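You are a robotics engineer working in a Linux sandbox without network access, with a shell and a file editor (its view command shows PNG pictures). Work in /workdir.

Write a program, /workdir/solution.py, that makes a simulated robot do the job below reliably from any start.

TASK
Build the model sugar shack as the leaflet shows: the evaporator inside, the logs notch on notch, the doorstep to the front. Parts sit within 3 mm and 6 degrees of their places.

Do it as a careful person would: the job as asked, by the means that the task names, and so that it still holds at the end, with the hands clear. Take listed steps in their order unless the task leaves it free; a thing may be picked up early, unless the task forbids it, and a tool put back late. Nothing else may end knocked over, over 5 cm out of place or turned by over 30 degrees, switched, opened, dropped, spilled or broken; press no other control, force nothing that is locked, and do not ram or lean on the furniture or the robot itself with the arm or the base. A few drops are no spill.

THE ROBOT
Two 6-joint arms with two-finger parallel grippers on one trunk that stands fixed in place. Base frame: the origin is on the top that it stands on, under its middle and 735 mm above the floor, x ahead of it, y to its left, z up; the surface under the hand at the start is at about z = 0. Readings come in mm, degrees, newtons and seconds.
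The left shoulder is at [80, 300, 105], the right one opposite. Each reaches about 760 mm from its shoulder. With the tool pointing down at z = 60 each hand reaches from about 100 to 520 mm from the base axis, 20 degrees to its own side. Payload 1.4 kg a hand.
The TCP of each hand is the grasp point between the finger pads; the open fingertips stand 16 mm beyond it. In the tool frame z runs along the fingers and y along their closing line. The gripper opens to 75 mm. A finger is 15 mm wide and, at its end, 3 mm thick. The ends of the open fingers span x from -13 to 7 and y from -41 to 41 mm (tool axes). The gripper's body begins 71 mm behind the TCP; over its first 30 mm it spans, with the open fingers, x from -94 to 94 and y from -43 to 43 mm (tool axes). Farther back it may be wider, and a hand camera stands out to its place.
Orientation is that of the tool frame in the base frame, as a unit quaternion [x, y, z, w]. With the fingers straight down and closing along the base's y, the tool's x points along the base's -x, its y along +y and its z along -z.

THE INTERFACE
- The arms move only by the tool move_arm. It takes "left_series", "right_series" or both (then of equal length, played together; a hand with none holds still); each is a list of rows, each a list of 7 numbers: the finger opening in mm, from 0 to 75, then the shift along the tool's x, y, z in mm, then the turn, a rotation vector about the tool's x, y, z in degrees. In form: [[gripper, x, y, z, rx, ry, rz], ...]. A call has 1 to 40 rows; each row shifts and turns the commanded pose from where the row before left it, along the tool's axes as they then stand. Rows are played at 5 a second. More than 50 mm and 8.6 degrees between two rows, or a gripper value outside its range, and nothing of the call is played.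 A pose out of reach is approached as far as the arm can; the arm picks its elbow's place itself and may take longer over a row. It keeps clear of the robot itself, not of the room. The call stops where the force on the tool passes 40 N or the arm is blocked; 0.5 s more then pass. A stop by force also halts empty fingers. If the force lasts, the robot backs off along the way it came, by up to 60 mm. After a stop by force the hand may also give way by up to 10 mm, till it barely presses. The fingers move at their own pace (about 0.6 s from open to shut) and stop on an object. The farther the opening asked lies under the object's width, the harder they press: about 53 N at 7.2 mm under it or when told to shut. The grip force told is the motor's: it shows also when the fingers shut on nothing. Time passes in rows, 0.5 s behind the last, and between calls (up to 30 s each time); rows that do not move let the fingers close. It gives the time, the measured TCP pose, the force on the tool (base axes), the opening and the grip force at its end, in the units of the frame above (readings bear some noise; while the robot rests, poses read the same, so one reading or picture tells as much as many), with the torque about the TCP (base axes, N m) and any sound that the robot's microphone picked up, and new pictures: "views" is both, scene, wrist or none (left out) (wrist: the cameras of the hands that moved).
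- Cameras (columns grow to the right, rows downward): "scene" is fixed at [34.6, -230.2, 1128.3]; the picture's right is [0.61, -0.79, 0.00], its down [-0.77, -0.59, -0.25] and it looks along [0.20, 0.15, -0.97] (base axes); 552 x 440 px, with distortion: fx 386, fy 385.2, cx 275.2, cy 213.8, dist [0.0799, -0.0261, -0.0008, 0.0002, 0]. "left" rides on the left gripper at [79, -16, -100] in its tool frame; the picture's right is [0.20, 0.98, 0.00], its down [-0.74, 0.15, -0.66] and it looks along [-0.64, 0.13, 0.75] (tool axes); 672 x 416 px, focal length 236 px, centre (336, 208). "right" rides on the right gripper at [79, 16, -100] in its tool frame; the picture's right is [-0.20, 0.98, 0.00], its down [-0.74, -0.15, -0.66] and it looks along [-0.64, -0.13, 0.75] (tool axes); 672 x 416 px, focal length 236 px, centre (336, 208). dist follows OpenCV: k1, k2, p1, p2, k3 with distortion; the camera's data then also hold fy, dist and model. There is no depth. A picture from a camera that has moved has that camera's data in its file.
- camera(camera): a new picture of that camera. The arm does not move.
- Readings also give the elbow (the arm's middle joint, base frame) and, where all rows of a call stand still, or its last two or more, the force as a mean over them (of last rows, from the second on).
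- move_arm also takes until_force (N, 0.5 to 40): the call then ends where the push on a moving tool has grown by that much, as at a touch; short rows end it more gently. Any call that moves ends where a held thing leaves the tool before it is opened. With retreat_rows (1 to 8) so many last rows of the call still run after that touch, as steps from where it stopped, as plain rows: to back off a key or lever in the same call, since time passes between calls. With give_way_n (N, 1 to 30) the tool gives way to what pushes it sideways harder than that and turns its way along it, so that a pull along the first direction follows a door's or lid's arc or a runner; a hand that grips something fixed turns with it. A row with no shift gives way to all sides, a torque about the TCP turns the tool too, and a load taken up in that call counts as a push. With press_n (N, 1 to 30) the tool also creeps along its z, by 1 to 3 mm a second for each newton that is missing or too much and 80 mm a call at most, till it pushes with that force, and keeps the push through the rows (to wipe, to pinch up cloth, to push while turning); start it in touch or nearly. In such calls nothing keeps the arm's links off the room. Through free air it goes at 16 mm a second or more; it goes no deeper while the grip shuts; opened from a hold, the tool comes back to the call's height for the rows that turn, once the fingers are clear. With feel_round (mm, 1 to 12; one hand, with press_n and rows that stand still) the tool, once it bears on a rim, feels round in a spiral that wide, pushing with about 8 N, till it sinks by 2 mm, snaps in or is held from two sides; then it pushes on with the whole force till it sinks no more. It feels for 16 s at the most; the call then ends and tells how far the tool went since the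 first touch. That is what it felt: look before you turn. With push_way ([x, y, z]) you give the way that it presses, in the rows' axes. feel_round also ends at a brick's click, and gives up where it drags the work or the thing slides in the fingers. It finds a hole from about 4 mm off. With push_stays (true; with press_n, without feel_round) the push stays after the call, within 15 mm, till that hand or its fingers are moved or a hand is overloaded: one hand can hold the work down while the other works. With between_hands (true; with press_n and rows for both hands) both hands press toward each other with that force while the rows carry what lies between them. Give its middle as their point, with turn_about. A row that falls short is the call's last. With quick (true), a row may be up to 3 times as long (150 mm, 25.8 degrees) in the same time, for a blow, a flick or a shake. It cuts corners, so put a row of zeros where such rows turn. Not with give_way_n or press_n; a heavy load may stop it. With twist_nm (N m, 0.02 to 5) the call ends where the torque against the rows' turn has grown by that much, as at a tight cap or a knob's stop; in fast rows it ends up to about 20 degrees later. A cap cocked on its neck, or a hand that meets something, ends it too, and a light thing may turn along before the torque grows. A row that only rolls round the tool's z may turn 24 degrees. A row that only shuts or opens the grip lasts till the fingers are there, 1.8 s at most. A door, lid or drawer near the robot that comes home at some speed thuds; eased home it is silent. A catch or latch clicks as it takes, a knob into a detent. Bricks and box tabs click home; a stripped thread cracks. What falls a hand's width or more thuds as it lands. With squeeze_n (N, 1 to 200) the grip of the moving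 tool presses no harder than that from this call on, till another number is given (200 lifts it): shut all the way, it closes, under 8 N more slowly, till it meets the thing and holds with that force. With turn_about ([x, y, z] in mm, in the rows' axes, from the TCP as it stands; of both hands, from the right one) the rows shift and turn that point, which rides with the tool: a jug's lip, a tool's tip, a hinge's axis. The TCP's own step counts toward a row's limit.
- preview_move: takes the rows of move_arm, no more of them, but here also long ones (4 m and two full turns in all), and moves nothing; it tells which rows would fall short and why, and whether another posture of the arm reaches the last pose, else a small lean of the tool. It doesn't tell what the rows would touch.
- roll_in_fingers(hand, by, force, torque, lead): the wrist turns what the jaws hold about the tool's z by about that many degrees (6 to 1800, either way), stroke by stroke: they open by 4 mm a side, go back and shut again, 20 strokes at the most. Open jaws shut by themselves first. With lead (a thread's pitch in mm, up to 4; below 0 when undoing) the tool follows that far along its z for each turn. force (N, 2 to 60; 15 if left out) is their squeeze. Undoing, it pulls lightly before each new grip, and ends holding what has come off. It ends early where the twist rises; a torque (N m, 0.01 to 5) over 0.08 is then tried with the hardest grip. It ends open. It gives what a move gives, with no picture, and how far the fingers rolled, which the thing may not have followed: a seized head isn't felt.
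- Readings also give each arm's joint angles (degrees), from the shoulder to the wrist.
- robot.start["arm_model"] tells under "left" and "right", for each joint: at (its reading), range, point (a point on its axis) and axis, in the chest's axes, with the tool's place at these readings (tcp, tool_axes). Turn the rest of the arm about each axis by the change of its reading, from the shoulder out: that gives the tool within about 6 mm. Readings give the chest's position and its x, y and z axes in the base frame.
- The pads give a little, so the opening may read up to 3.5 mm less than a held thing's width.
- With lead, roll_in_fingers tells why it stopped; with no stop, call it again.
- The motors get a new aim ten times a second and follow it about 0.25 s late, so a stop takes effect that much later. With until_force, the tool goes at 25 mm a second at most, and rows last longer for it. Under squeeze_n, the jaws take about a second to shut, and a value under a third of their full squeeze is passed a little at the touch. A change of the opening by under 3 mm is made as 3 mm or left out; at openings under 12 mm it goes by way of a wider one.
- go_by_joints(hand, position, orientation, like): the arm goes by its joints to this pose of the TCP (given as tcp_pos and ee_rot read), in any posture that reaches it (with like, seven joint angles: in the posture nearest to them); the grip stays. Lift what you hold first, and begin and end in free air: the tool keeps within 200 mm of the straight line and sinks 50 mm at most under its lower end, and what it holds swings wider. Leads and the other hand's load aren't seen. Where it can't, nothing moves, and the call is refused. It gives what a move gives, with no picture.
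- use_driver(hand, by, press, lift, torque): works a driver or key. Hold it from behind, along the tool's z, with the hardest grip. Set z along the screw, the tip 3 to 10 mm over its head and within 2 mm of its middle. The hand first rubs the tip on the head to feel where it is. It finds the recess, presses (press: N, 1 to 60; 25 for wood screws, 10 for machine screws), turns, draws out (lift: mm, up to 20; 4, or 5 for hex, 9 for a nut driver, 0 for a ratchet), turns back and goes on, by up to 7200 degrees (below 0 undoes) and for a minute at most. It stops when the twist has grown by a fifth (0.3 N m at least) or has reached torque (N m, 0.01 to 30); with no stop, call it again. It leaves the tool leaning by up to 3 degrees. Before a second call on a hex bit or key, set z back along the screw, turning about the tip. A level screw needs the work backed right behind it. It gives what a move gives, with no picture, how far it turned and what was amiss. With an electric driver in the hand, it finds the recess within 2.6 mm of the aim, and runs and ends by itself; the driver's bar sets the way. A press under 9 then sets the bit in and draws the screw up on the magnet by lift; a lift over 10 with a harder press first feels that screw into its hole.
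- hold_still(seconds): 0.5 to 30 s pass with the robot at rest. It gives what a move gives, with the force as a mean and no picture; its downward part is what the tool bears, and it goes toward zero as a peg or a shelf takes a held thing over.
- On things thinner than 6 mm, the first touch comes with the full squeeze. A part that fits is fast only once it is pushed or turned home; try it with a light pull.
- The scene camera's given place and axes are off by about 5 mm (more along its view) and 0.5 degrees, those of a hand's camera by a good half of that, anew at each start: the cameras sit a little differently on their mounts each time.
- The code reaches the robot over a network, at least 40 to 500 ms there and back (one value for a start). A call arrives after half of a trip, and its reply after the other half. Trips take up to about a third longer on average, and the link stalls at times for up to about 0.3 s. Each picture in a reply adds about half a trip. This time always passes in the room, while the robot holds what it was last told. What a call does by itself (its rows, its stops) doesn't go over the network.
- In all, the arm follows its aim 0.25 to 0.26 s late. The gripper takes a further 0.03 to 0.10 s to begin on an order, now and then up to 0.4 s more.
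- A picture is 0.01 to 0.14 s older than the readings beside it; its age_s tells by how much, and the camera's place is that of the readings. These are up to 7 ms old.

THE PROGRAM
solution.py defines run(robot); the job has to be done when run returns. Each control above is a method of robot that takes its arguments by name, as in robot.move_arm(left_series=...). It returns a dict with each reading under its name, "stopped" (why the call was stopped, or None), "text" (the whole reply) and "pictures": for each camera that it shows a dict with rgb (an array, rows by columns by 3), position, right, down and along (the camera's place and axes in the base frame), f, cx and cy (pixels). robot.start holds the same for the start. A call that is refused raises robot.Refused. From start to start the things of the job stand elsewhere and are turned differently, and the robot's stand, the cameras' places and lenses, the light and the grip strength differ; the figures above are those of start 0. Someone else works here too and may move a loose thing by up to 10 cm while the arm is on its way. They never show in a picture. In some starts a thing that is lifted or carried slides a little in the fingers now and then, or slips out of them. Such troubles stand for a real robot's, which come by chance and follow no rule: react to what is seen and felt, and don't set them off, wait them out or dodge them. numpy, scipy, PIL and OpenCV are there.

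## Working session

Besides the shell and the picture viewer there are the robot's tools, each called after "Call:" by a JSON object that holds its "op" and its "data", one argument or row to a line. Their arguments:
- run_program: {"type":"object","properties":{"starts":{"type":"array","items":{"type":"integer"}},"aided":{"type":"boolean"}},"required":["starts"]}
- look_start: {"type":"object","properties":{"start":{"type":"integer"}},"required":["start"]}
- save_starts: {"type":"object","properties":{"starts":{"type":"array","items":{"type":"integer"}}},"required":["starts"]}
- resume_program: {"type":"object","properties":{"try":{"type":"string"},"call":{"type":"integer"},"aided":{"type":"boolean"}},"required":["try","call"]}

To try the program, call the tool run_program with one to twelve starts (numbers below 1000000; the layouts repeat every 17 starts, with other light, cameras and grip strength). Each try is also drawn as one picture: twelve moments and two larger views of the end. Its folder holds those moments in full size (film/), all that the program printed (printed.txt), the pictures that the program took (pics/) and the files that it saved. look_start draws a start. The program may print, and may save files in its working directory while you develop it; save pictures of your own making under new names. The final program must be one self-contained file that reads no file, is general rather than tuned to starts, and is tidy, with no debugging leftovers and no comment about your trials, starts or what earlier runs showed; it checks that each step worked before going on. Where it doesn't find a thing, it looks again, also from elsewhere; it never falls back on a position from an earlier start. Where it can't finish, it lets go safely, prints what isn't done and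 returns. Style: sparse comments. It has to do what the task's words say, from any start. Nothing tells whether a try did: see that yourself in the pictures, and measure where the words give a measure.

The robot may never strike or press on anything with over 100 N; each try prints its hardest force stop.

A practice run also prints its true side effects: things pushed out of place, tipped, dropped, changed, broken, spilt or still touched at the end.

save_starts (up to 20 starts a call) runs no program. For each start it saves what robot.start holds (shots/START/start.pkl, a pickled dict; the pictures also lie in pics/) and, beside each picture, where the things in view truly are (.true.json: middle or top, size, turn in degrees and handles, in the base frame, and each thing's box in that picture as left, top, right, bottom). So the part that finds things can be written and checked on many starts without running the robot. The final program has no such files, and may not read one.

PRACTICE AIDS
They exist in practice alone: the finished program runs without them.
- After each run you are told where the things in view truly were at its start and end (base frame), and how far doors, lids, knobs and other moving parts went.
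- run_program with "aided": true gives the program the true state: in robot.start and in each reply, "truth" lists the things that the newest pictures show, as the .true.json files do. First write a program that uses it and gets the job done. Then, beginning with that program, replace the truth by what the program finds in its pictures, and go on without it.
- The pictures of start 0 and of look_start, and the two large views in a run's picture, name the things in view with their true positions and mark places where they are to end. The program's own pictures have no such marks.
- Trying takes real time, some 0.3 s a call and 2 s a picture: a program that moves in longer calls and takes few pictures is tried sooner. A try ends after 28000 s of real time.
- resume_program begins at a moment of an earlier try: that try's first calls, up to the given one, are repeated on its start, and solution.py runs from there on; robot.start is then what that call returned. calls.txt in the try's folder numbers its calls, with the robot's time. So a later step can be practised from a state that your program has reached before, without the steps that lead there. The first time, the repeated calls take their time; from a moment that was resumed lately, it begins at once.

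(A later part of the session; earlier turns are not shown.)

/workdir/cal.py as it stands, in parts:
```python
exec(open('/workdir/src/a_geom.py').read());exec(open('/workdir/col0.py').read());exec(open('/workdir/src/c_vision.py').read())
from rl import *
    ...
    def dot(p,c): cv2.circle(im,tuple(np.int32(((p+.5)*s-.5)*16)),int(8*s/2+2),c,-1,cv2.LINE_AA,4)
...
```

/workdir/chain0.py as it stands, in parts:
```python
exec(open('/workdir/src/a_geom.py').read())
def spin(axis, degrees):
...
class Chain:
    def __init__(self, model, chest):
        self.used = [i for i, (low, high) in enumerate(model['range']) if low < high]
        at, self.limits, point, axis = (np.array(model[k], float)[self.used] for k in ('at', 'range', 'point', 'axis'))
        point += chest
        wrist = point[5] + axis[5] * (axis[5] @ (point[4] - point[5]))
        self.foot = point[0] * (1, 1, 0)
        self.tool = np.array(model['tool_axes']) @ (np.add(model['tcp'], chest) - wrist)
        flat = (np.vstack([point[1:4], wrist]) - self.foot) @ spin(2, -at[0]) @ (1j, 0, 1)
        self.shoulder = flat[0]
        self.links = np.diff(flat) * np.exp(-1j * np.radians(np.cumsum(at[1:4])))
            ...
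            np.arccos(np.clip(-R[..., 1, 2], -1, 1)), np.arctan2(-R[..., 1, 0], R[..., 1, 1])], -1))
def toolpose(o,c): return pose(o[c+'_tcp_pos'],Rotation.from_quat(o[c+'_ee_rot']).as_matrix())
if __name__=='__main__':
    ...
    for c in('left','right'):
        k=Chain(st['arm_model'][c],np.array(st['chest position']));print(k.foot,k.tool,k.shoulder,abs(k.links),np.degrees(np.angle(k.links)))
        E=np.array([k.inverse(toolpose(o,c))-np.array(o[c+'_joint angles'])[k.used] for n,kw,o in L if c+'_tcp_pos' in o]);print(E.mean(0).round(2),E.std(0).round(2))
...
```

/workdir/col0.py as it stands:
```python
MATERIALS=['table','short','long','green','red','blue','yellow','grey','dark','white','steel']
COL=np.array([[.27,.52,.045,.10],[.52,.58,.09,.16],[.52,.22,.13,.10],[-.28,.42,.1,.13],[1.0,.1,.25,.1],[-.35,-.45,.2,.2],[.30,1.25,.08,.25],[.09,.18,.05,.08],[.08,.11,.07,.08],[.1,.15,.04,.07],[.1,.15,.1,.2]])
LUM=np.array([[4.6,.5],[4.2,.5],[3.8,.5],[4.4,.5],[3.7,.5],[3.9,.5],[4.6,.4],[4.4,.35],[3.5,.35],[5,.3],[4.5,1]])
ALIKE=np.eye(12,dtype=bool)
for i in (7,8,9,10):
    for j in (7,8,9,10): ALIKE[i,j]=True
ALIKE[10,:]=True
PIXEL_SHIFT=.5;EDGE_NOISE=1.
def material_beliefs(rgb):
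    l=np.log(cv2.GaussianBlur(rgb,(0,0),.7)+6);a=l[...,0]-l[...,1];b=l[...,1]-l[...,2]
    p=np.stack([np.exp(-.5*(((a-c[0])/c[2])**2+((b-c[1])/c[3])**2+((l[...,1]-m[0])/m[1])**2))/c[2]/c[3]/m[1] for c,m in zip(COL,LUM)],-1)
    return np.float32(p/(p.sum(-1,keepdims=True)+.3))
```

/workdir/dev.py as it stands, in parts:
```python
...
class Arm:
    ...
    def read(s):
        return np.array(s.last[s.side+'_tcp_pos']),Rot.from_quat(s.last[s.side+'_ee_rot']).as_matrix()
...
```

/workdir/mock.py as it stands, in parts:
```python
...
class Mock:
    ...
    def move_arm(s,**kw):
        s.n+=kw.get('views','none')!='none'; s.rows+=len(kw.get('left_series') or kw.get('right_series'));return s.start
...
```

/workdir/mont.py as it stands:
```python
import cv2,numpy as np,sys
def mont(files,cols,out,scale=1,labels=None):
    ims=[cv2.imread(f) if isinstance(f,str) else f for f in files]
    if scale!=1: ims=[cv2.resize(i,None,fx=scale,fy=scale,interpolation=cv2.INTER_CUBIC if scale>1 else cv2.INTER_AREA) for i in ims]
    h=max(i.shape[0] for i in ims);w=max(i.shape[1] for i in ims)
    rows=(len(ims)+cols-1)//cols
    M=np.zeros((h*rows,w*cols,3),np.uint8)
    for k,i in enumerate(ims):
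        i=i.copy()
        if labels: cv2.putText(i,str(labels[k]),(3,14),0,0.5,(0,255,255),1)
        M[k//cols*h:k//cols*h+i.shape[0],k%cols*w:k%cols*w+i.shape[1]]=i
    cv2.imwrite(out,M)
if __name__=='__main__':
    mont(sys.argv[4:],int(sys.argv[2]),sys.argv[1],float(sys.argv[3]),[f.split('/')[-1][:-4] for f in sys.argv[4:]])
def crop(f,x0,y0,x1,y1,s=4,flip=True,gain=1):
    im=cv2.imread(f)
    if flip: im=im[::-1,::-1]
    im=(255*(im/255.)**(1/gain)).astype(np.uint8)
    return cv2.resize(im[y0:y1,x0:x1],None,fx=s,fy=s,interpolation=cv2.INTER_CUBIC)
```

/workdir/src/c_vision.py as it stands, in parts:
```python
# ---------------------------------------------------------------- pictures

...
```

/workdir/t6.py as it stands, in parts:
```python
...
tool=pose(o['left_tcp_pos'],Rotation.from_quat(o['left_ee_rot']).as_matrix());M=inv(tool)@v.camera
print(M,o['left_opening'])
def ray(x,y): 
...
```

View /workdir/view/f.png

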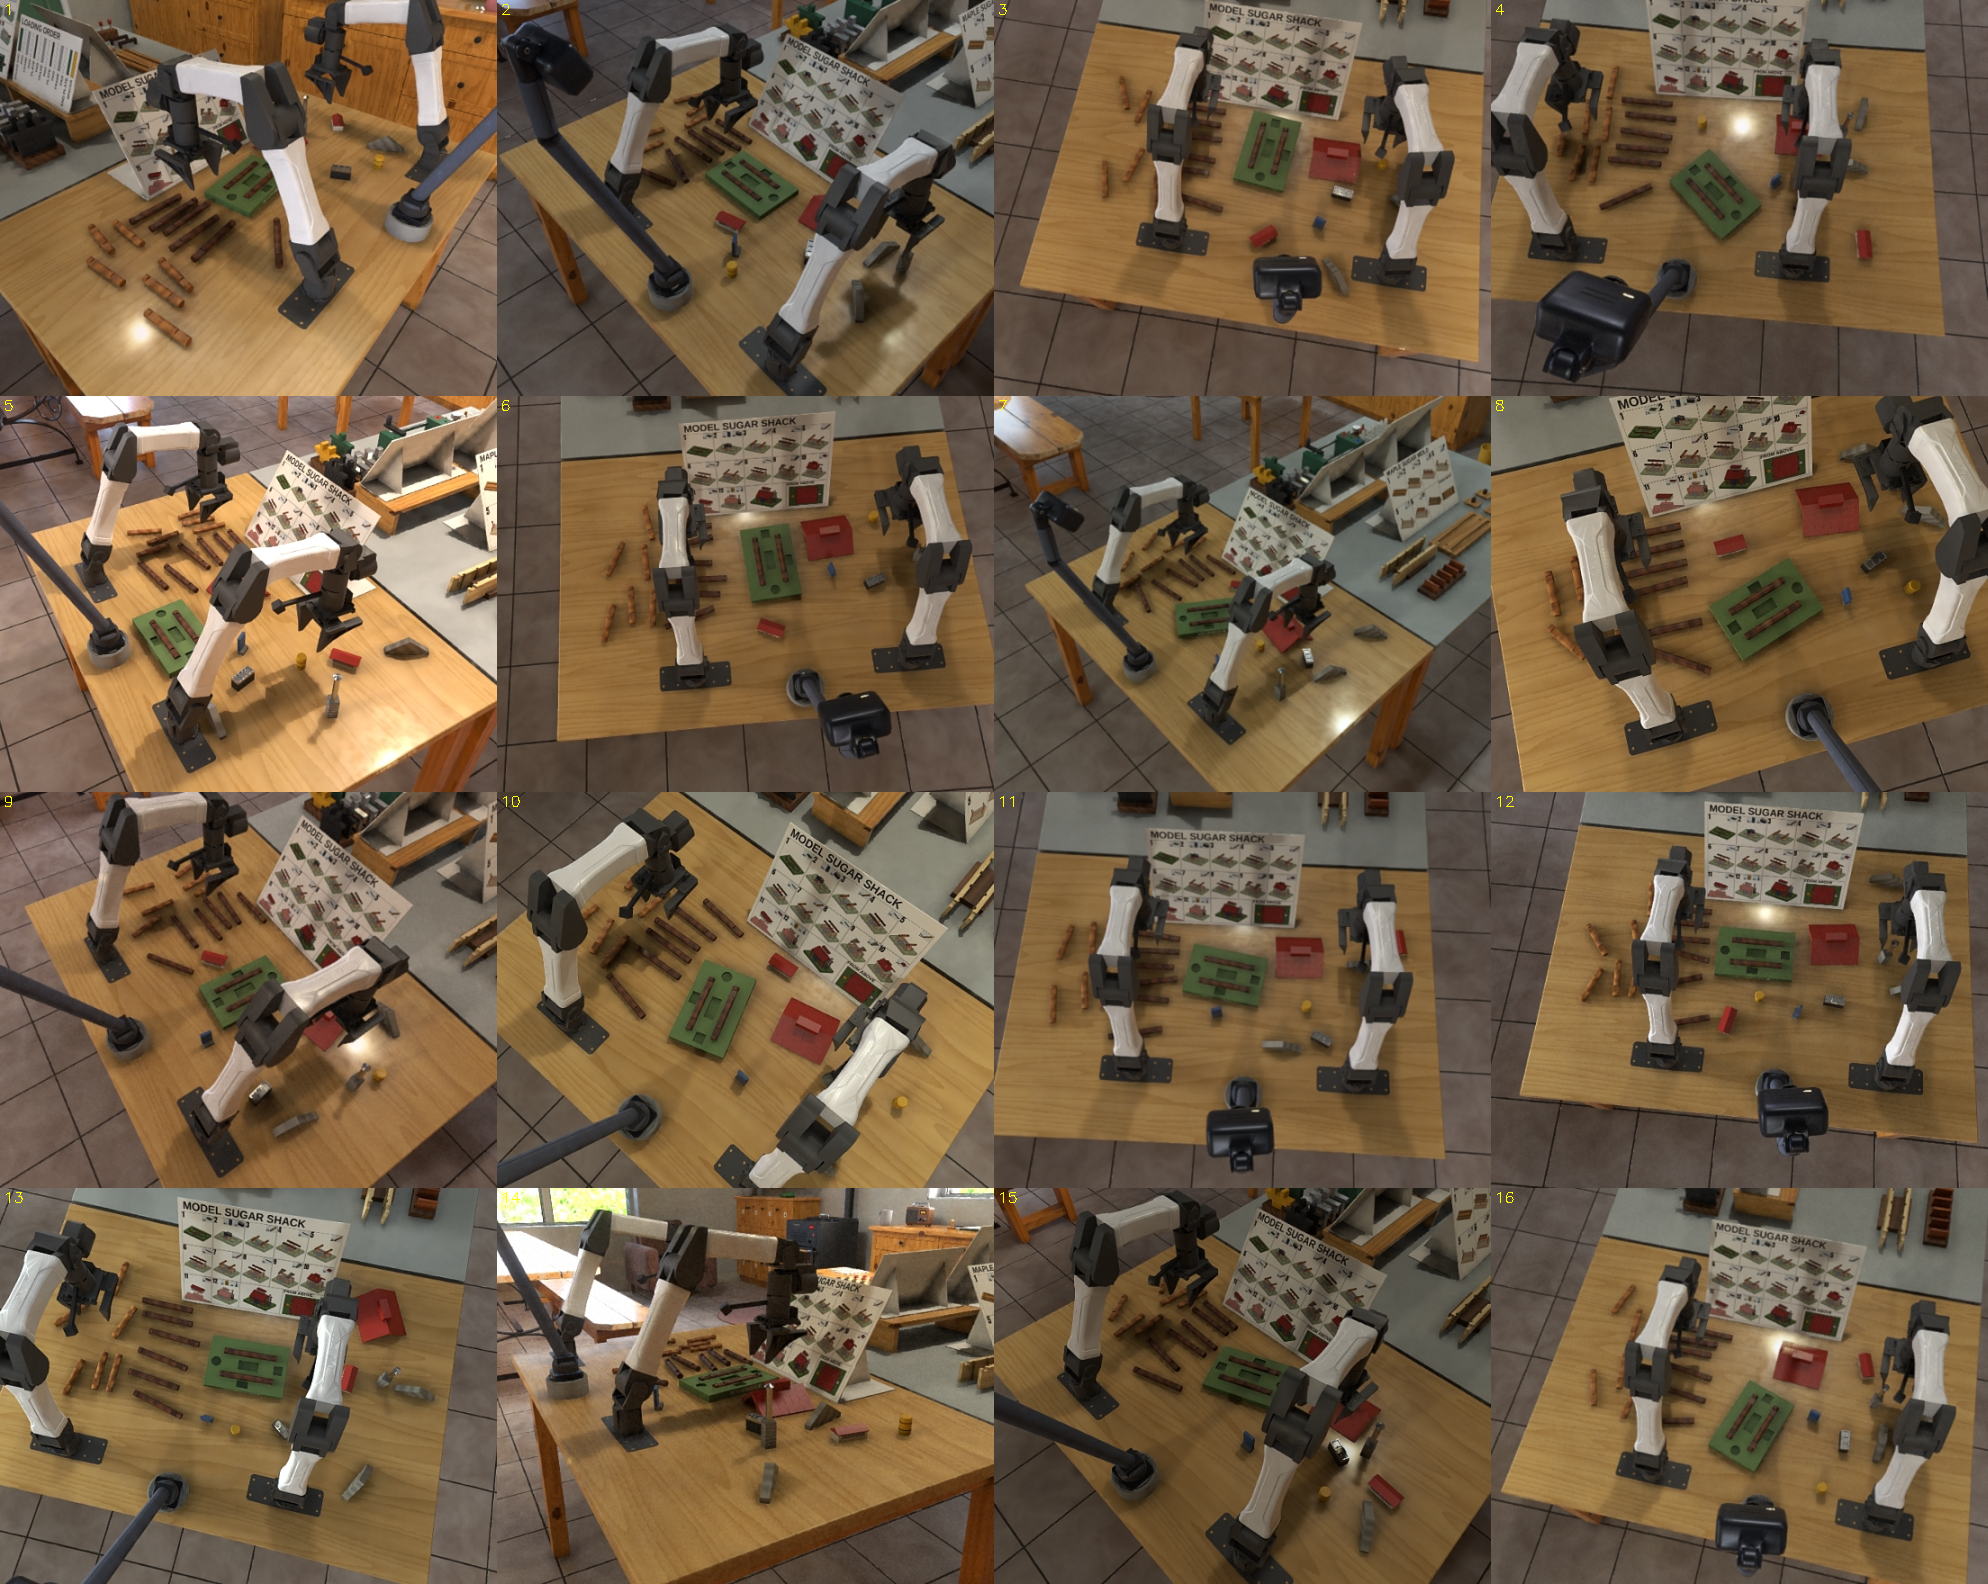

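```bash
cd /workdir && cp src/a_geom.py old_geom.py && cp src/c_vision.py old_vision.py && sed -i "s#/workdir/src/a_geom.py#/workdir/old_geom.py#; s#/workdir/src/c_vision.py#/workdir/old_vision.py#" cal.py chain0.py && cat > src/a_geom.py <<'E'
"""Builds the model sugar shack: finds the parts with the hand cameras and sets them in the leaflet's order."""
import itertools

import cv2
import numpy as np
from scipy.linalg import block_diag
from scipy.spatial import ConvexHull
from scipy.spatial.transform import Rotation

# ---------------------------------------------------------------- poses (4 x 4, mm, degrees)

X, Y, Z = np.eye(3)
SAME = np.eye(4)


def pose(place=(0, 0, 0), axes=np.eye(3)):
    T = np.eye(4)
    T[:3, :3], T[:3, 3] = axes, place
    return T


def turn(axis, degrees):
    return pose(axes=Rotation.from_rotvec(np.asarray(axis, float) * degrees, degrees=True).as_matrix())


def spin(axis, degrees):
    """Rotation matrices about the x, y or z axis (0, 1, 2) for an array of angles."""
    a = np.radians(degrees)
    R = np.zeros(np.shape(a) + (3, 3))
    i, j = (axis + 1) % 3, (axis + 2) % 3
    R[..., axis, axis] = 1
    R[..., i, i] = R[..., j, j] = np.cos(a)
    R[..., j, i], R[..., i, j] = np.sin(a), -np.sin(a)
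    return R


def aligned(a, b):
    """The least turn that takes direction a to direction b."""
    axis = np.cross(a, b)
    sine = np.linalg.norm(axis)
    return turn(axis / sine if sine > 1e-9 else X, np.degrees(np.arctan2(sine, np.dot(a, b))))


def inv(T):
    return pose(-T[:3, :3].T @ T[:3, 3], T[:3, :3].T)


def carry(T, points):
    return np.asarray(points, float) @ np.swapaxes(T[..., :3, :3], -1, -2) + T[..., None, :3, 3]


def shifted(T, by):
    T = T.copy()
    T[..., :3, 3] += by
    return T


def twist_pose(v):
    return pose(v[:3], Rotation.from_rotvec(v[3:]).as_matrix())


def pose_twist(T):
    return np.r_[T[:3, 3], Rotation.from_matrix(T[:3, :3]).as_rotvec()]


def adjoint(T):
    A = np.zeros((6, 6))
    A[:3, :3] = A[3:, 3:] = T[:3, :3]
    A[:3, 3:] = np.cross(T[:3, 3], T[:3, :3].T).T
    return A


def gap(A, B):
    """Distance and angle between two poses."""
    v = pose_twist(inv(A) @ B)
    return np.linalg.norm(v[:3]), np.degrees(np.linalg.norm(v[3:]))


def blend(A, B, share):
    return A @ twist_pose(pose_twist(inv(A) @ B) * share)


def spread(mm, degrees, axes=SAME):
    """Covariance of a pose from its standard deviations along the given axes."""
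    A = adjoint(axes)
    return A * np.r_[np.broadcast_to(mm, 3), np.radians(np.broadcast_to(degrees, 3))] ** 2 @ A.T


# ---------------------------------------------------------------- shapes

def box(x, y, z):
    spans = [s if isinstance(s, tuple) else (-s, s) for s in (x, y, z)]
    return np.array(list(itertools.product(*spans)), float)


def prism(outline, x):
    return np.array([(end, y, z) for end in (x if isinstance(x, tuple) else (-x, x)) for y, z in outline], float)


def ring(radius, z, sides=16):
    a = (np.arange(sides) + .5) * 2 * np.pi / sides
    return np.c_[radius * np.cos(a), radius * np.sin(a), np.full(sides, z)]


def lathe(*profile, sides=16):
    return np.vstack([ring(radius, z, sides) for radius, z in profile])


def rim(x, y, z):
    return np.array([(x[0], y[0], z), (x[1], y[0], z), (x[1], y[1], z), (x[0], y[1], z)], float)


class Shape:
    """A union of convex solids (corner points, material), with outlines drawn on upward faces."""

    def __init__(self, solids, outlines=()):
        self.solids = [(np.asarray(points, float), MATERIALS.index(material)) for points, material in solids]
        self.corners = np.vstack([points for points, _ in self.solids] + list(outlines))
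        planes, self.first, face_material, edges, sides = [], [], [], [], []
        offset = 0
        for points, material in self.solids:
            equations = ConvexHull(points).equations
            equations = equations[np.unique(equations.round(4) + 0., axis=0, return_index=True)[1]]
            on = np.abs(points @ equations[:, :3].T + equations[:, 3]) < 1e-3
            for a, b in zip(*np.nonzero(np.triu(on.T.astype(int) @ on == 2, 1))):
                edges.append(np.flatnonzero(on[:, a] & on[:, b]) + offset)
                sides.append((equations[a, :3], equations[b, :3]))
            self.first.append(len(planes))
            planes += list(equations)
            face_material += [material] * len(equations)
            offset += len(points)
        solid_edges = len(edges)
        for outline in outlines:
            edges += [(offset + i, offset + (i + 1) % len(outline)) for i in range(len(outline))]
            sides += [(Z, Z)] * len(outline)
            offset += len(outline)
        self.planes, self.edges, self.sides = np.array(planes), np.array(edges), np.array(sides)
        self.face_material = np.array(face_material)
        self.drawn = np.arange(len(edges)) >= solid_edges
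        self.sharp = self.drawn | ((self.sides[:, 0] * self.sides[:, 1]).sum(1) < .72)
        self.size = np.linalg.norm(np.ptp(self.corners, axis=0))

    def cast(self, origin, rays):
        """Depth and face of each ray's first hit (inf for a miss)."""
        slope = rays @ self.planes[:, :3].T
        slope[slope == 0] = 1e-12
        t = -(self.planes[:, :3] @ origin + self.planes[:, 3]) / slope
        entering = np.where(slope < 0, t, -np.inf)
        enter = np.maximum.reduceat(entering, self.first, axis=1)
        leave = np.minimum.reduceat(np.where(slope > 0, t, np.inf), self.first, axis=1)
        depth = np.where((enter < leave) & (enter > 0), enter, np.inf).min(1)
        return depth, (entering == depth[:, None]).argmax(1)

    def distance(self, points):
        """How far points are outside the shape (a lower bound; below zero inside)."""
        heights = points @ self.planes[:, :3].T + self.planes[:, 3]
        return np.maximum.reduceat(heights, self.first, axis=1).min(1)

    def scatter(self, count):
        """Points spread over the surface, with their normals (as long as their share of area) and materials."""
        faces, normals, materials = [], [], []
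        for points, material in self.solids:
            hull = ConvexHull(points)
            faces += list(points[hull.simplices])
            normals += list(hull.equations[:, :3])
            materials += [material] * len(hull.simplices)
        faces = np.array(faces)
        total = np.cumsum(np.linalg.norm(np.cross(faces[:, 1] - faces[:, 0], faces[:, 2] - faces[:, 0]), axis=1)) / 2
        k = np.searchsorted(total, (np.arange(count) + .5) * total[-1] / count)
        points = (faces[k] * np.random.default_rng(0).dirichlet((1.3,) * 3, count)[..., None]).sum(1)
        normals, materials = np.array(normals)[k], np.array(materials)[k]
        bare = self.distance(points + .3 * normals) > 0
        return points[bare], normals[bare] * total[-1] / count, materials[bare]

    def skin(self, spacing, count):
        """Points along the edges and on the faces."""
        lines = [np.linspace(a, b, 2 + int(np.linalg.norm(b - a) / spacing)) for a, b in self.corners[self.edges]]
        points = np.vstack(lines + [self.scatter(count)[0]])
        return points[np.unique((points * 2 / spacing).round(), axis=0, return_index=True)[1]]


class Obstacles:
    """The table and bodies (shape, pose) on it."""

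    def __init__(self, bodies):
        corners = [carry(T, shape.corners) for shape, T in bodies]
        self.bodies = [(shape, inv(T)) for shape, T in bodies]
        self.low, self.high = np.array([c.min(0) for c in corners]), np.array([c.max(0) for c in corners])

    def clearance(self, balls, radii, most):
        """The room, up to most, that each set of balls has."""
        points, radii = balls.reshape(-1, 3), np.broadcast_to(radii, balls.shape[:2]).ravel()
        room = np.minimum(points[:, 2] - radii, most)
        low, high = points - (radii + most)[:, None], points + (radii + most)[:, None]
        for i in np.flatnonzero(((self.low < high.max(0)) & (self.high > low.min(0))).all(1)):
            near = np.flatnonzero(low[:, 2] < self.high[i, 2])
            near = near[((low[near] < self.high[i]) & (high[near] > self.low[i])).all(1)]
            if len(near):
                shape, back = self.bodies[i]
                room[near] = np.minimum(room[near], shape.distance(carry(back, points[near])) - radii[near])
        return room.reshape(balls.shape[:2]).min(1)
E
cat > src/b_parts.py <<'E'
# ---------------------------------------------------------------- the kit

MATERIALS = ['table', 'light wood', 'dark wood', 'green', 'red', 'blue', 'yellow', 'grey', 'dark', 'white', 'steel']
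HALF_TURNS = [SAME, turn(Z, 180)]
LOG_TURNS = HALF_TURNS + [turn(X, 180), turn(Y, 180)]


class Kind:
    """A kind of part. A pinch is (middle, closing axis, width, depths of the fingertips past the middle, cost)."""

    def __init__(self, name, count, shape, symmetries=(SAME,), pinches=(), lookalikes=()):
        self.name, self.count, self.shape = name, count, shape
        self.symmetries, self.lookalikes = np.array(symmetries), lookalikes
        self.surface = shape.scatter(500)
        self.skin = shape.skin(7, 200)
        volumes = [ConvexHull(points).volume for points, _ in shape.solids]
        self.middle = np.average([points.mean(0) for points, _ in shape.solids], 0, volumes)
        self.rests = self.stable_poses() if pinches else [SAME]
        grasps = [(pose(middle) @ aligned(Y, side * np.array(axis, float)) @ turn(Y, angle), width, depths, cost)
                  for middle, axis, width, depths, cost in pinches for side in (1, -1) for angle in range(0, 360, 10)]
        grasps = [(G @ pose((0, 0, depth - TIP)), width, cost + .3 * (1 - depth / max(depths)))
                  for G, width, depths, cost in grasps for depth in depths]
        self.grasps, self.widths, self.costs = (np.array([grasp[i] for grasp in grasps]) for i in range(3))

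    def stable_poses(self):
        """The ways in which it can lie on the table, upright first."""
        planes = ConvexHull(self.shape.corners).equations
        downs = []
        for plane in planes[np.argsort(planes[:, 2])]:
            foot = self.middle - plane[:3] * (plane[:3] @ self.middle + plane[3])
            others = planes[planes[:, :3] @ plane[:3] < .995]
            known = any((self.symmetries[:, :3, :3] @ down @ plane[:3]).max() > .96 for down in downs)
            if not known and (others[:, :3] @ foot + others[:, 3]).max() < -.3:
                downs.append(plane[:3])
        turns = [aligned(down, -Z) for down in downs]
        return [shifted(T, -Z * carry(T, self.shape.corners)[:, 2].min()) for T in turns]


def log_solids(half, notch, material, sill=False):
    body = [tuple(corner) for corner in ring(9 / np.cos(np.pi / 12), 0, 12)[:, :2]]
    neck = [(s * y, t * z) for s in (-1, 1) for t in (-1, 1) for y, z in ((9, 2.41), (7.75, 4.5))]
    if sill:
        body, neck = ([(y, z) for y, z in outline if z > 0] + [(9, 0), (-9, 0)] for outline in (body, neck))
    solids = [prism(body, notch - 10)]
    for s in (-1, 1):
        solids += [prism(body, (s * (notch + 10), s * half)), prism(neck, (s * (notch - 10), s * (notch + 10)))]
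    return [(points, material) for points in solids]


def log_kind(name, half, notch, material, offsets):
    pinches = [((x, 0, 0), turn(X, roll)[:3, 1], 18, (0, 2, 4, 6), abs(x) / 60)
               for roll in range(0, 180, 30) for x in offsets]
    return Kind(name, 6, Shape(log_solids(half, notch, material)), LOG_TURNS, pinches)


def base_shape():
    sills = [(points + (4, y, 22), material) for y in (-34, 34)
             for points, material in log_solids(75, 54, 'dark wood', sill=True)]
    pockets = [rim((-25, 33), (-13, 13), 22), rim((-20, 12), (-65.3, -45.3), 22), rim((75, 101), (-13, 13), 22),
               ring(14, 22) - 88 * X]
    return Shape([(box(112, 74, (0, 22)), 'green')] + sills, pockets)


def gable_shape():
    solids = [prism([(-55, 4.5), (55, 4.5), (55, 10.5), (0, 49), (-55, 10.5)], 9), box(9, 24, (0, 4.5)),
              box(9, (44, 55), (0, 4.5)), box(9, (-55, -44), (0, 4.5))]
    return Shape([(points, 'grey') for points in solids])


def roof_shape():
    def slab(side, width, top, bottom):
        return [corner for t in (top, bottom) for corner in
                ((0, 50.3 - 1.22 * t), (side * (width - .573 * t), 50.3 - .7 * width - .819 * t))]

    solids = [box(29, 11, (42, 66))]
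    for side in (-1, 1):
        solids.append(prism(slab(side, 64, 0, 3), 69))
        solids += [prism(slab(side, 59.5, 3, 9), (end * 65, end * 69)) for end in (-1, 1)]
    return Shape([(points, 'red') for points in solids])


def around(step):
    return [turn(Z, angle) for angle in range(0, 360, step)]


TIP = 16
LEAFLET = Kind('leaflet', 1, Shape([(prism([(0, 0), (4, 0), (148, 262), (144, 264)], 212), 'white')]))
BASE = Kind('base', 1, base_shape(), lookalikes=[pose((8, 0, 0)) @ turn(Z, 180)])
ROOF = Kind('roof', 1, roof_shape(), HALF_TURNS, [((0, 0, 58), Y, 22, (6, 11), 0)])
CUPOLA = Kind('cupola', 1, Shape([(box(33.2, 16.1, (0, 19.5)), 'white'),
                                  (prism([(-18, 19.5), (18, 19.5), (0, 30)], 37.2), 'red')]),
              HALF_TURNS, [((0, 0, 19), Y, 36, (7, 12), 0)])
GABLE = Kind('gable', 2, gable_shape(), HALF_TURNS,
             [((0, y, z), X, 18, (6, 14), abs(y) / 60) for y, z in ((0, 30), (-18, 22), (18, 22))])
LONG_LOG = log_kind('long log', 75, 54, 'dark wood', (0, -12, 12, -22, 22, -32, 32))
SHORT_LOG = log_kind('short log', 55, 34, 'light wood', (0, -12, 12))
CHIMNEY = Kind('chimney', 1, Shape([(box(11.8, 11.8, (0, 58)), 'grey'), (lathe((6.5, 58), (6.5, 132)), 'steel'),
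                                    (lathe((10, 132), (1, 139.3)), 'steel')]), around(90),
               [((0, 0, 46), axis, 23.6, (6, 14), 0) for axis in (X, Y)]
               + [((0, 0, z), T[:3, 0], 13, (12,), z / 200) for z in (78, 95, 112) for T in around(30)[:6]])
EVAPORATOR = Kind('evaporator', 1, Shape([(box(27.9, 11.7, (0, 26)), 'dark'), (box(27, 11.4, (26, 33.7)), 'steel')]),
                  HALF_TURNS, [((0, 0, 22), Y, 23.4, (4, 8), 0), ((0, 0, 22), X, 55.8, (4, 8), .2)])
DOOR = Kind('door', 1, Shape([(box(14.8, 8.9, (0, 11.2)), 'grey'), (box(14.8, (1.2, 8.9), (11.2, 56)), 'blue')]),
            pinches=[((0, 5, 46), Y, 7.7, (4, 9), .2), ((0, 5, 42), X, 29.6, (4, 14), 0)],
            lookalikes=[pose((0, 10, 0)) @ turn(Z, 180)])
BARREL = Kind('barrel', 1, Shape([(lathe((11.6, 0), (13, 2.7), (13, 37.3), (11.6, 40), sides=24), 'yellow')]),
              around(30), [((0, 0, 27), T[:3, 0], 26, (4, 11), 0) for T in around(30)[:6]])
KINDS = [LEAFLET, BASE, ROOF, CUPOLA, BARREL, DOOR, GABLE, EVAPORATOR, CHIMNEY, LONG_LOG, SHORT_LOG]


class Step:
    """A part's place on the base, and how deep it goes into what holds it."""

    def __init__(self, kind, place, depth, yaw=0):
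        self.kind, self.seat, self.depth = kind, pose(place) @ turn(Z, yaw), depth
        self.thing = None


def leaflet_steps():
    floor = 13
    steps = [Step(DOOR, (-4, -55.3, floor), 22 - floor), Step(EVAPORATOR, (4, 0, floor), 22 - floor)]
    for z in (31, 49, 67):
        steps += [Step(SHORT_LOG, (4 + x, 0, z), 4.5, 90) for x in (-54, 54)]
        steps += [Step(LONG_LOG, (4, y, z + 9), 4.5) for y in (34, -34)]
    steps += [Step(GABLE, (4 + x, 0, 76), 4.5) for x in (-54, 54)]
    return steps + [Step(ROOF, (4, 0, 79), 8), Step(CUPOLA, (4, 0, 129.3), 16),
                    Step(BARREL, (-88, 0, floor), 22 - floor), Step(CHIMNEY, (88, 0, floor), 22 - floor)]
E
cat > src/d_belief.py <<'E'
# ---------------------------------------------------------------- estimating poses

class Belief:
    """One Kalman filter over the errors of the arms, the cameras and the things."""

    def __init__(self):
        self.P = np.zeros((0, 0))
        self.members = []

    def add(self, member, covariance):
        member.slot = np.arange(len(covariance)) + len(self.P)
        self.members.append(member)
        self.P = block_diag(self.P, covariance)

    def remove(self, member):
        self.members.remove(member)
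        self.P = np.delete(np.delete(self.P, member.slot, 0), member.slot, 1)
        for other in self.members:
            other.slot = other.slot - len(member.slot) * (other.slot > member.slot[0])

    def renew(self, member, J, noise):
        """The member's error becomes J times all errors, plus noise."""
        self.P[member.slot] = J @ self.P
        self.P[:, member.slot] = self.P @ J.T
        self.P[np.ix_(member.slot, member.slot)] += noise

    def update(self, J, information, pull):
        """Take in a measurement, given as its information and that times its residual."""
        cross = self.P @ J.T
        gain = cross @ np.linalg.inv(np.eye(len(J)) + information @ J @ cross)
        self.P -= gain @ information @ cross.T
        self.P = (self.P + self.P.T) / 2
        errors = gain @ pull
        for member in self.members:
            member.correct(errors[member.slot])


class Frame:
    """An uncertain pose relative to a parent (None for the table); its error is taken along its own axes."""

    def __init__(self, belief, parent, local, covariance):
        self.belief, self.parent, self.local = belief, parent, local
        belief.add(self, covariance)

    def correct(self, error):
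        self.local = self.local @ twist_pose(error)

    def placed(self):
        return self.parent.placed() @ self.local if self.parent else self.local

    def jacobian(self):
        J = adjoint(inv(self.local)) @ self.parent.jacobian() if self.parent else np.zeros((6, len(self.belief.P)))
        J[:, self.slot] += np.eye(6)
        return J

    def seen_from(self, other):
        """Its pose in the other's frame, and that pose's Jacobian."""
        if other is None:
            return self.placed(), self.jacobian()
        T = inv(other.placed()) @ self.placed()
        return T, self.jacobian() - adjoint(inv(T)) @ other.jacobian()

    def attach(self, parent, noise):
        self.local, J = self.seen_from(parent)
        self.parent = parent
        self.belief.renew(self, J, noise)

    def loosen(self, noise, keep=1.):
        self.belief.renew(self, keep * np.eye(len(self.belief.P))[self.slot], noise)

    def constrain(self, other, T, covariance):
        """Learn that its pose in the other's frame is near T."""
        now, J = self.seen_from(other)
        information = np.linalg.inv(covariance)
        self.belief.update(J, information, information @ pose_twist(inv(now) @ T))
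E
cat > src/e_arm.py <<'E'
# ---------------------------------------------------------------- the arms

FINGER = [(16, -6, 3), (-10, -27, 7.5), (-32, -45, 17), (-50, -62, 24), (-62, -92, 25)]  # z, far x, thickness
FINGER_OUTLINE = [(15.1, -5.2, -.1, 2.9), (-11.3, -30.1, 1.1, 7.6), (-50, -61.9, 3, 23.7)]  # z, far x, inner, outer y
LINKS = [Shape([(lathe((38, -25), (38, length + 25), sides=8), 'white')]) for length in (264, 252, 90)]
STAND = Shape([(points, 'dark') for y in (-300, 300) for points in
               (box((22, 98), (y - 102, y + 102), (0, 5)), lathe((40, 0), (48, 70), (48, 150), sides=8) + (60, y, 0))]
              + [(lathe((56, 0), (56, 38), (38, 75)) - 10 * X, 'dark'),
                 (np.vstack([ring(22, 60, 8) - 10 * X, ring(60, 650, 8) - 130 * X]), 'dark')])
JOINT_PLAY = np.array([.33, .52, .52, .46, .45, .38])
JOINT_WINDUP = np.array([-.36, -.07, -.03, -.03, -.3, -.13])
JOINT_SAG = np.array([0, .06, .04, .7, 1., 0])
JOINT_TOLERANCE = np.array([.05, .05, .06, .09, .11, .2])
WANDER = spread(.7, .2)


class Trouble(Exception):
    """Something did not go as planned."""


def taper(sections):
    return [np.vstack(pair) for pair in zip(sections, sections[1:])]


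def finger_shape(side):
    return Shape([(points, 'dark') for points in taper([box((far, 7), (0, side * thick), (z, z))[::2]
                                                        for z, far, thick in FINGER])])


def palm_shape(side):
    stalk = np.vstack([box((-20, -8), 9, (-126, -104)), box((66, 78), (-side * 8, -side * 24), (-124, -104))])
    return Shape([(points, 'dark') for points in
                  (box((-92, 3), 48, (-84, -66)), lathe((33, -84), (33, -185), sides=8) - 44 * X,
                   box((66, 101), (0, -side * 32), (-125, -90)), stalk)])


def finger_outline(opening):
    """The fingers as their own camera sees them, and the parts of the hand behind them."""
    fingers, roots = [], [box((-60, 12), 52, (-100, -63))]
    for s in (-1, 1):
        fingers += taper([box((far, 6.4), (s * (opening / 2 + inner), s * (opening / 2 + outer)), (z, z))[::2]
                          for z, far, inner, outer in FINGER_OUTLINE])
        roots.append(box((-62, 8), (s * (opening / 2 - 1), s * (opening / 2 + 28)), (-70, -44)))
    fingers, roots = (Shape([(points, 'dark') for points in solids]) for solids in (fingers, roots))
    fingers.sharp[:] = False
    return fingers, roots


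def read_pose(reply, side):
    return pose(reply[side + '_tcp_pos'], Rotation.from_quat(reply[side + '_ee_rot']).as_matrix())


class Chain:
    """An arm's nominal kinematics, for arrays of joint angles. In its plane, a place is height + 1j * radius."""

    def __init__(self, model, chest):
        used = [i for i, (low, high) in enumerate(model['range']) if low < high]
        at, self.limits, point, axis = (np.array(model[k], float)[used] for k in ('at', 'range', 'point', 'axis'))
        point += chest
        wrist = point[5] + axis[5] * (axis[5] @ (point[4] - point[5]))
        self.foot = point[0] * (1, 1, 0)
        self.tool = np.array(model['tool_axes']) @ (np.add(model['tcp'], chest) - wrist)
        flat = (np.vstack([point[1:4], wrist]) - self.foot) @ spin(2, -at[0]) @ (1j, 0, 1)
        self.shoulder = flat[0]
        self.links = np.diff(flat) * np.exp(-1j * np.radians(np.cumsum(at[1:4])))

    def flat(self, q):
        links = self.links * np.exp(1j * np.radians(np.cumsum(q[..., 1:4], -1)))
        return self.shoulder + np.cumsum(np.concatenate([0 * links[..., :1], links], -1), -1)

    def bones(self, q):
        """Places of the shoulder, the elbow and the two wrist joints."""
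        flat = self.flat(q)[..., None]
        return self.foot + spin(2, -q[..., :1])[..., 0] * flat.imag + Z * flat.real

    def forward(self, q):
        T = np.tile(SAME, q.shape[:-1] + (1, 1))
        T[..., :3, :3] = (spin(2, -q[..., 0]) @ spin(1, q[..., 1:4].sum(-1)) @ spin(0, 90 - q[..., 4])
                          @ spin(2, -q[..., 5]))
        T[..., :3, 3] = self.bones(q)[..., 3, :] + T[..., :3, :3] @ self.tool
        return T

    def inverse(self, T):
        wrist = T[..., :3, 3] - T[..., :3, :3] @ self.tool - self.foot
        swing = -np.arctan2(wrist[..., 1], wrist[..., 0])
        R = spin(2, np.degrees(swing)) @ T[..., :3, :3]
        pitch = np.arctan2(R[..., 0, 2], R[..., 2, 2]) % (2 * np.pi)
        upper, fore, hand = self.links
        span = wrist[..., 2] + 1j * np.hypot(wrist[..., 0], wrist[..., 1]) - self.shoulder - hand * np.exp(1j * pitch)
        bend = (abs(span) ** 2 - abs(upper) ** 2 - abs(fore) ** 2) / (2 * abs(upper * fore))
        elbow = np.arccos(np.clip(bend, -1, 1)) - np.angle(fore / upper)
        shoulder = np.angle(span / (upper + fore * np.exp(1j * elbow)))
        return np.degrees(np.stack([swing, shoulder, elbow, pitch - shoulder - elbow,
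                                    np.arccos(np.clip(-R[..., 1, 2], -1, 1)),
                                    np.arctan2(-R[..., 1, 0], R[..., 1, 1])], -1))

    def torques(self, q):
        """Roughly what the arm's weight puts on each joint, in N m."""
        radius = self.flat(q).imag / 1000
        pitch, lean = np.radians(q[..., 1:4].sum(-1)), np.radians(90 - q[..., 4])
        hand = .46 * np.sin(pitch) * np.cos(lean)
        arm = [(radius[..., j:] - radius[..., j:j + 1]) @ (4.4, 11.8, 7.4, 14.7)[j:] + hand for j in range(3)]
        return np.stack([0 * hand, *arm, -.46 * np.cos(pitch) * np.sin(lean), 0 * hand], -1)

    def leeway(self, q):
        """Degrees to the nearest joint limit or awkward posture."""
        limits = np.minimum(q - self.limits[:, 0], self.limits[:, 1] - q).min(-1)
        return np.minimum.reduce([limits, q[..., 2] - 18, 70 - abs(q[..., 4] - 90), (self.flat(q)[..., 3].imag - 70) / 4])


class Arm:
    """An arm with its hand and camera. Its joints have offsets, sag and play, which are learnt from pictures."""

    def __init__(self, robot, side, belief):
        self.robot, self.side, self.sign = robot, side, 1 if side == 'left' else -1
        self.chain = Chain(robot.start['arm_model'][side], np.array(robot.start['chest position']))
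        self.command = read_pose(robot.start, side)
        self.opening, self.held = 75., None
        self.play, self.stalled = np.zeros(6), np.zeros(6)
        self.take(robot.start)
        self.looked_at = self.q
        self.foot = Frame(belief, None, SAME, spread((5, 5, 3), .6, pose(self.chain.foot)))
        self.flaws = np.r_[np.zeros(6), JOINT_SAG]
        belief.add(self, np.diag(np.r_[np.full(6, 1.7), 0, .06, .06, .35, .5, 0] ** 2))
        self.tool = Frame(belief, self, SAME, WANDER)
        mount = inv(self.command) @ camera_pose(robot.start['pictures'][side])
        self.camera = Frame(belief, self.tool, mount, spread((1.8, 1.8, 3), .4))
        self.palm, self.fingers = palm_shape(self.sign), [finger_shape(s) for s in (-1, 1)]
        fingers = [np.vstack([skin[skin[:, 2] > -10] for skin in [finger.skin(3, 300)]] + [finger.skin(8, 90)])
                   for finger in self.fingers]
        self.skin = np.vstack(fingers + [self.palm.skin(9, 350)])
        self.skin_side = np.repeat([-1, 1, 0], [len(fingers[0]), len(fingers[1]), len(self.skin) - len(np.vstack(fingers))])
        self.padding = np.clip(-self.skin[:, 2] / 20, 0, 3)

    def take(self, reply):
        self.reply = reply
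        self.read, self.aim = self.chain.inverse(np.array([read_pose(reply, self.side), self.command]))
        self.q = self.read + JOINT_WINDUP * (self.aim - self.read)
        self.width = reply[self.side + '_opening']

    def correct(self, error):
        self.flaws = self.flaws + error

    def bent(self, q):
        return q + self.flaws[:6] + self.flaws[6:] * self.chain.torques(q)

    def placed(self):
        return self.foot.local @ self.chain.forward(self.bent(self.q))

    def jacobian(self):
        q = self.bent(self.q)
        T = self.chain.forward(q)
        turns = np.array([pose_twist(inv(T) @ moved) for moved in self.chain.forward(q + np.eye(6) / 100)]).T * 100
        J = adjoint(inv(T)) @ self.foot.jacobian()
        J[:, self.slot] += np.c_[turns, turns * self.chain.torques(self.q)]
        return J

    def forward(self, q):
        return self.foot.local @ self.chain.forward(self.bent(q)) @ self.tool.local

    def inverse(self, T):
        q = goal = self.chain.inverse(inv(self.foot.local) @ T @ inv(self.tool.local))
        for _ in range(2):
            q = q + goal - self.bent(q)
        return q

    def wander(self):
        """What the model leaves unexplained is renewed as the joints move."""
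        keep = .97 * np.exp(-np.linalg.norm(self.q - self.looked_at) / 45)
        self.tool.local = blend(SAME, self.tool.local, keep)
        self.tool.loosen(WANDER * (1 - keep ** 2), keep)
        self.looked_at = self.q

    def link_bodies(self):
        bones = carry(self.foot.local, self.chain.bones(self.bent(self.q)))
        return [(shape, pose(a) @ aligned(Z, b - a)) for shape, a, b in zip(LINKS, bones, bones[1:])]

    def hand_bodies(self):
        T = self.tool.placed()
        return [(self.palm, T)] + [(finger, T @ pose(s * self.width / 2 * Y)) for s, finger in zip((-1, 1), self.fingers)]

    def hand_points(self, opening):
        return self.skin + self.skin_side[:, None] * opening / 2 * Y

    def clearance(self, q, obstacles, opening, load=np.zeros((0, 3)), most=25):
        """The room that the arm, the hand and points carried by it have in each posture."""
        bones = carry(self.foot.local, self.chain.bones(self.bent(q)))
        links = np.array([np.interp(np.linspace(.5, 3, 18), range(4), k) for k in np.eye(4)]).T @ bones
        hand = carry(self.forward(q), np.vstack([self.hand_points(opening), load]))
        radii = np.r_[self.padding, np.zeros(len(load)), np.full(links.shape[1], 40)]
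        own = np.linalg.norm(hand[:, ::9, None] - links[:, None, :4], axis=3).min((1, 2)) - 45
        return np.minimum(obstacles.clearance(np.concatenate([hand, links], 1), radii, most), own)

    def send(self, aims, **options):
        """Command the joints through these angles, a row each."""
        for first in range(0, len(aims), 40):
            rows = []
            for aim in aims[first:first + 40]:
                T = self.chain.forward(aim)
                step = pose_twist(inv(self.command) @ T)
                rows.append([float(v) for v in (self.opening, *step[:3], *np.degrees(step[3:]))])
                self.play = np.clip(self.play + aim - self.aim, -JOINT_PLAY, JOINT_PLAY)
                self.command, self.aim = T, aim
            self.take(self.robot.move_arm(**{self.side + '_series': rows, 'views': 'none', **options}))
            distance, angle = gap(self.command, read_pose(self.reply, self.side))
            if self.reply['stopped'] or distance > 35 or angle > 8:
                self.command, self.play = read_pose(self.reply, self.side), np.zeros(6)
                self.take(self.reply)
                raise Trouble(f"the {self.side} arm stopped: {self.reply['stopped'] or 'it fell short'}")

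    def rows(self, path, pace):
        """Split a path of joint angles into rows of at most pace mm."""
        aims = []
        for a, b in zip([self.aim] + list(path), path):
            T = self.chain.forward(np.linspace(a, b, 9))
            distance, angle = np.max([gap(A, B) for A, B in zip(T, T[1:])], 0) * 8
            aims += list(np.linspace(a, b, 2 + int(max(distance / pace, angle / 7.5, abs(b - a).max() / 9)))[1:])
        return aims

    def travel(self, path, pace=38):
        aims = self.rows([self.aim + (path[0] - self.q)] if len(path) == 0 else path, pace)
        before = aims[-2] if len(aims) > 1 else self.aim
        self.send(aims[:-1] + [aims[-1] + (before - aims[-1]) * share for share in (.3, 0)])
        self.command = blend(self.command, self.chain.forward(self.q + self.play), .2)
        self.take(self.reply)
        self.stalled[:] = 0

    def nudge(self, goal):
        """One closed-loop step of the joints toward the goal, taking up their play."""
        error, before = goal - self.q, self.q
        way = np.sign(error) * (abs(error) > JOINT_TOLERANCE)
        step = error + .7 * (way * JOINT_PLAY - self.play) + .07 * way * (self.stalled * way > 0)
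        aim = np.where(way, goal + np.clip(self.aim + step - goal, -2, 2), self.aim)
        self.send(self.rows([aim], 14))
        moved = (self.q - before) * way
        self.stalled = way * (moved < .03)
        self.play = np.where(moved > .08, way * JOINT_PLAY, self.play)

    def grip(self, opening):
        self.opening = float(np.clip(opening, 0, 75))
        self.send([self.aim] * 2)

    def picture(self):
        self.send([self.aim], views='wrist')
        self.wander()
        return self.reply['pictures'][self.side]
E
cat > src/f_plan.py <<'E'
# ---------------------------------------------------------------- planning moves

def postures_along(arm, path):
    lines = []
    for a, b in zip(path, path[1:]):
        lines.append(np.linspace(a, b, 2 + int(np.linalg.norm((b - a) * (9, 9, 7, 5, 4, 2)) / 16)))
    return np.vstack(lines)


def find_path(arm, goal, obstacles, rng, margin=20):
    """Joint angles to pass on the way to the goal, as low and direct as keeps the margin; None if there is no way."""
    start = arm.q
    load = carry(arm.held.local, arm.held.kind.skin) if arm.held else np.zeros((0, 3))
    opening = arm.width if arm.held else max(arm.width, arm.opening)
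    ends = arm.clearance(np.array([start, goal]), obstacles, opening, load, margin)

    def free(path):
        q = postures_along(arm, path)
        if arm.chain.leeway(q).min() < min(1, arm.chain.leeway(start) - .1):
            return False
        places = arm.forward(q)[:, :3, 3]
        away = np.linalg.norm(places[:, None] - places[[0, -1]], axis=2)
        need = np.minimum((ends - 1 + .15 * away).min(1), margin - 1)
        return all((arm.clearance(q[k::4], obstacles, opening, load, margin) >= need[k::4]).all()
                   for k in range(min(4, len(q))))

    def raised(q, degrees):
        return q + degrees * np.array([0, -1, -.15, 0, 0, 0])

    def lifted(q, mm):
        up = arm.inverse(shifted(arm.forward(q), mm * Z))
        return up if arm.chain.leeway(up) > 2 else raised(q, mm / 7)

    options = [[]]
    for low, high in ((25, 0), (40, 4), (50, 10), (60, 18), (60, 30)):
        a, b = lifted(start, low), lifted(goal, low)
        options += [[a, b], [a, raised((a + b) / 2, high + 4), b], [a, raised(a, high + 4), raised(b, high + 4), b]]
    for _ in range(60):
        a, b = lifted(start, rng.uniform(10, 70)), lifted(goal, rng.uniform(10, 70))
        middle = raised((a + b) / 2, rng.uniform(0, 40)) + rng.normal(0, 1, 6) * (15, 10, 20, 20, 15, 15)
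        options.append([a + rng.normal(0, 2, 6), middle, b + rng.normal(0, 2, 6)])
    for via in options:
        if free([start] + via + [goal]):
            return via + [goal]
    return None


def viewpoints(arm, spots, rng, height):
    """Random postures with the hand above this height, and how well the camera sees each spot from them."""
    q = rng.uniform((-115, -55, 30, -20, 35, -110), (115, 50, 140, 82, 145, 110), (14000, 6))
    T = arm.forward(q)
    camera = T @ arm.camera.local
    lowest = carry(T, arm.hand_points(75)[::25])[..., 2].min(1)
    good = (arm.chain.leeway(q) > 5) & (lowest > height) & (lowest < height + 130) & (camera[:, 2, 2] < -.6)
    q, camera = q[good][:1500], camera[good][:1500]
    rays = spots - camera[:, None, :3, 3]
    x, y, z = np.moveaxis(rays @ camera[:, :3, :3], 2, 0)
    beside_hand = (y < -.12 * z) | (abs(x + .1 * arm.sign * z) > .55 * z + .6 * y)
    in_view = (abs(x) < 1.25 * z) & (abs(y) < .76 * z) & beside_hand
    distance = np.linalg.norm(rays, axis=2)
    return q, in_view * np.minimum((rays[..., 2] / distance) ** 2 * ((height + 150) / distance) ** 2, .7)
E
cat > src/c0_colour.py <<'E'
# ---------------------------------------------------------------- colours

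def camera_pose(picture):
    axes = np.array([picture['right'], picture['down'], picture['along']], float).T
    return pose(picture['position'], Rotation.from_matrix(axes).as_matrix())
E
cat > build.py <<'E'
import sys,glob
def source(extra=(),skip=()):
    return '\n\n'.join(open(f).read() for f in sorted(glob.glob('/workdir/src/*.py')) if not any(s in f for s in skip))+''.join('\n\n'+open(f).read() for f in extra)
if __name__=='__main__':
    open('/workdir/solution.py','w').write(source(sys.argv[1:]))
E
cat > lib.py <<'E'
import glob
for _f in sorted(glob.glob('/workdir/src/*.py')): exec(compile(open(_f).read(),_f,'exec'))
np.set_printoptions(precision=2,suppress=True,linewidth=200)
E
time python3 -c "
from lib import *
for k in KINDS: print(k.name,len(k.grasps),len(k.skin),len(k.surface[0]),[r[2].round(2).tolist() for r in k.rests])"
```

```text
leaflet 0 612 500 [[0.0, 0.0, 1.0, 0.0]]
base 0 875 443 [[0.0, 0.0, 1.0, 0.0]]
roof 144 588 449 [[0.0, 0.0, 1.0, -1.28], [-1.0, 0.0, 0.0, 69.0], [0.0, 0.75, -0.66, 51.76], [0.0, 0.0, -1.0, 66.0]]
cupola 144 226 346 [[0.0, 0.0, 1.0, 0.0], [0.98, -0.0, 0.2, 32.52], [0.0, 1.0, 0.1, 16.02], [-0.0, 0.5, -0.86, 25.91]]
barrel 864 248 500 [[0.0, 0.0, 1.0, 0.0], [0.87, -0.5, -0.0, 12.89], [0.0, 0.0, -1.0, 40.0]]
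door 288 214 461 [[0.0, 0.0, 1.0, 0.0], [1.0, 0.0, 0.0, 14.8], [-0.0, -1.0, 0.0, 8.9], [-1.0, 0.0, 0.0, 14.8], [-0.0, 0.98, -0.22, 11.15], [0.0, 0.0, -1.0, 56.0]]
gable 432 298 415 [[0.0, 0.0, 1.0, 0.0], [-1.0, 0.0, 0.0, 9.0], [-0.0, -0.57, -0.82, 40.14]]
evaporator 288 207 377 [[0.0, 0.0, 1.0, 0.0], [-0.0, 1.0, 0.0, 11.7], [-1.0, 0.0, 0.0, 27.9], [0.0, 0.0, -1.0, 33.7]]
chimney 1584 343 473 [[0.0, 0.0, 1.0, 0.0], [-0.0, 1.0, 0.0, 11.8], [0.0, 0.0, -1.0, 139.3]]
long log 12096 436 437 [[0.0, 0.0, 1.0, 9.0], [-0.0, -0.5, 0.87, 9.0], [-0.0, -0.87, 0.5, 9.0], [-0.0, -1.0, 0.0, 9.0], [-1.0, 0.0, 0.0, 75.0]]
short log 5184 353 416 [[0.0, 0.0, 1.0, 9.0], [-0.0, -0.5, 0.87, 9.0], [-0.0, -0.87, 0.5, 9.0], [-0.0, -1.0, 0.0, 9.0], [-1.0, 0.0, 0.0, 55.0]]
real	0m0.818s
user	0m0.900s
sys	0m0.044s
```

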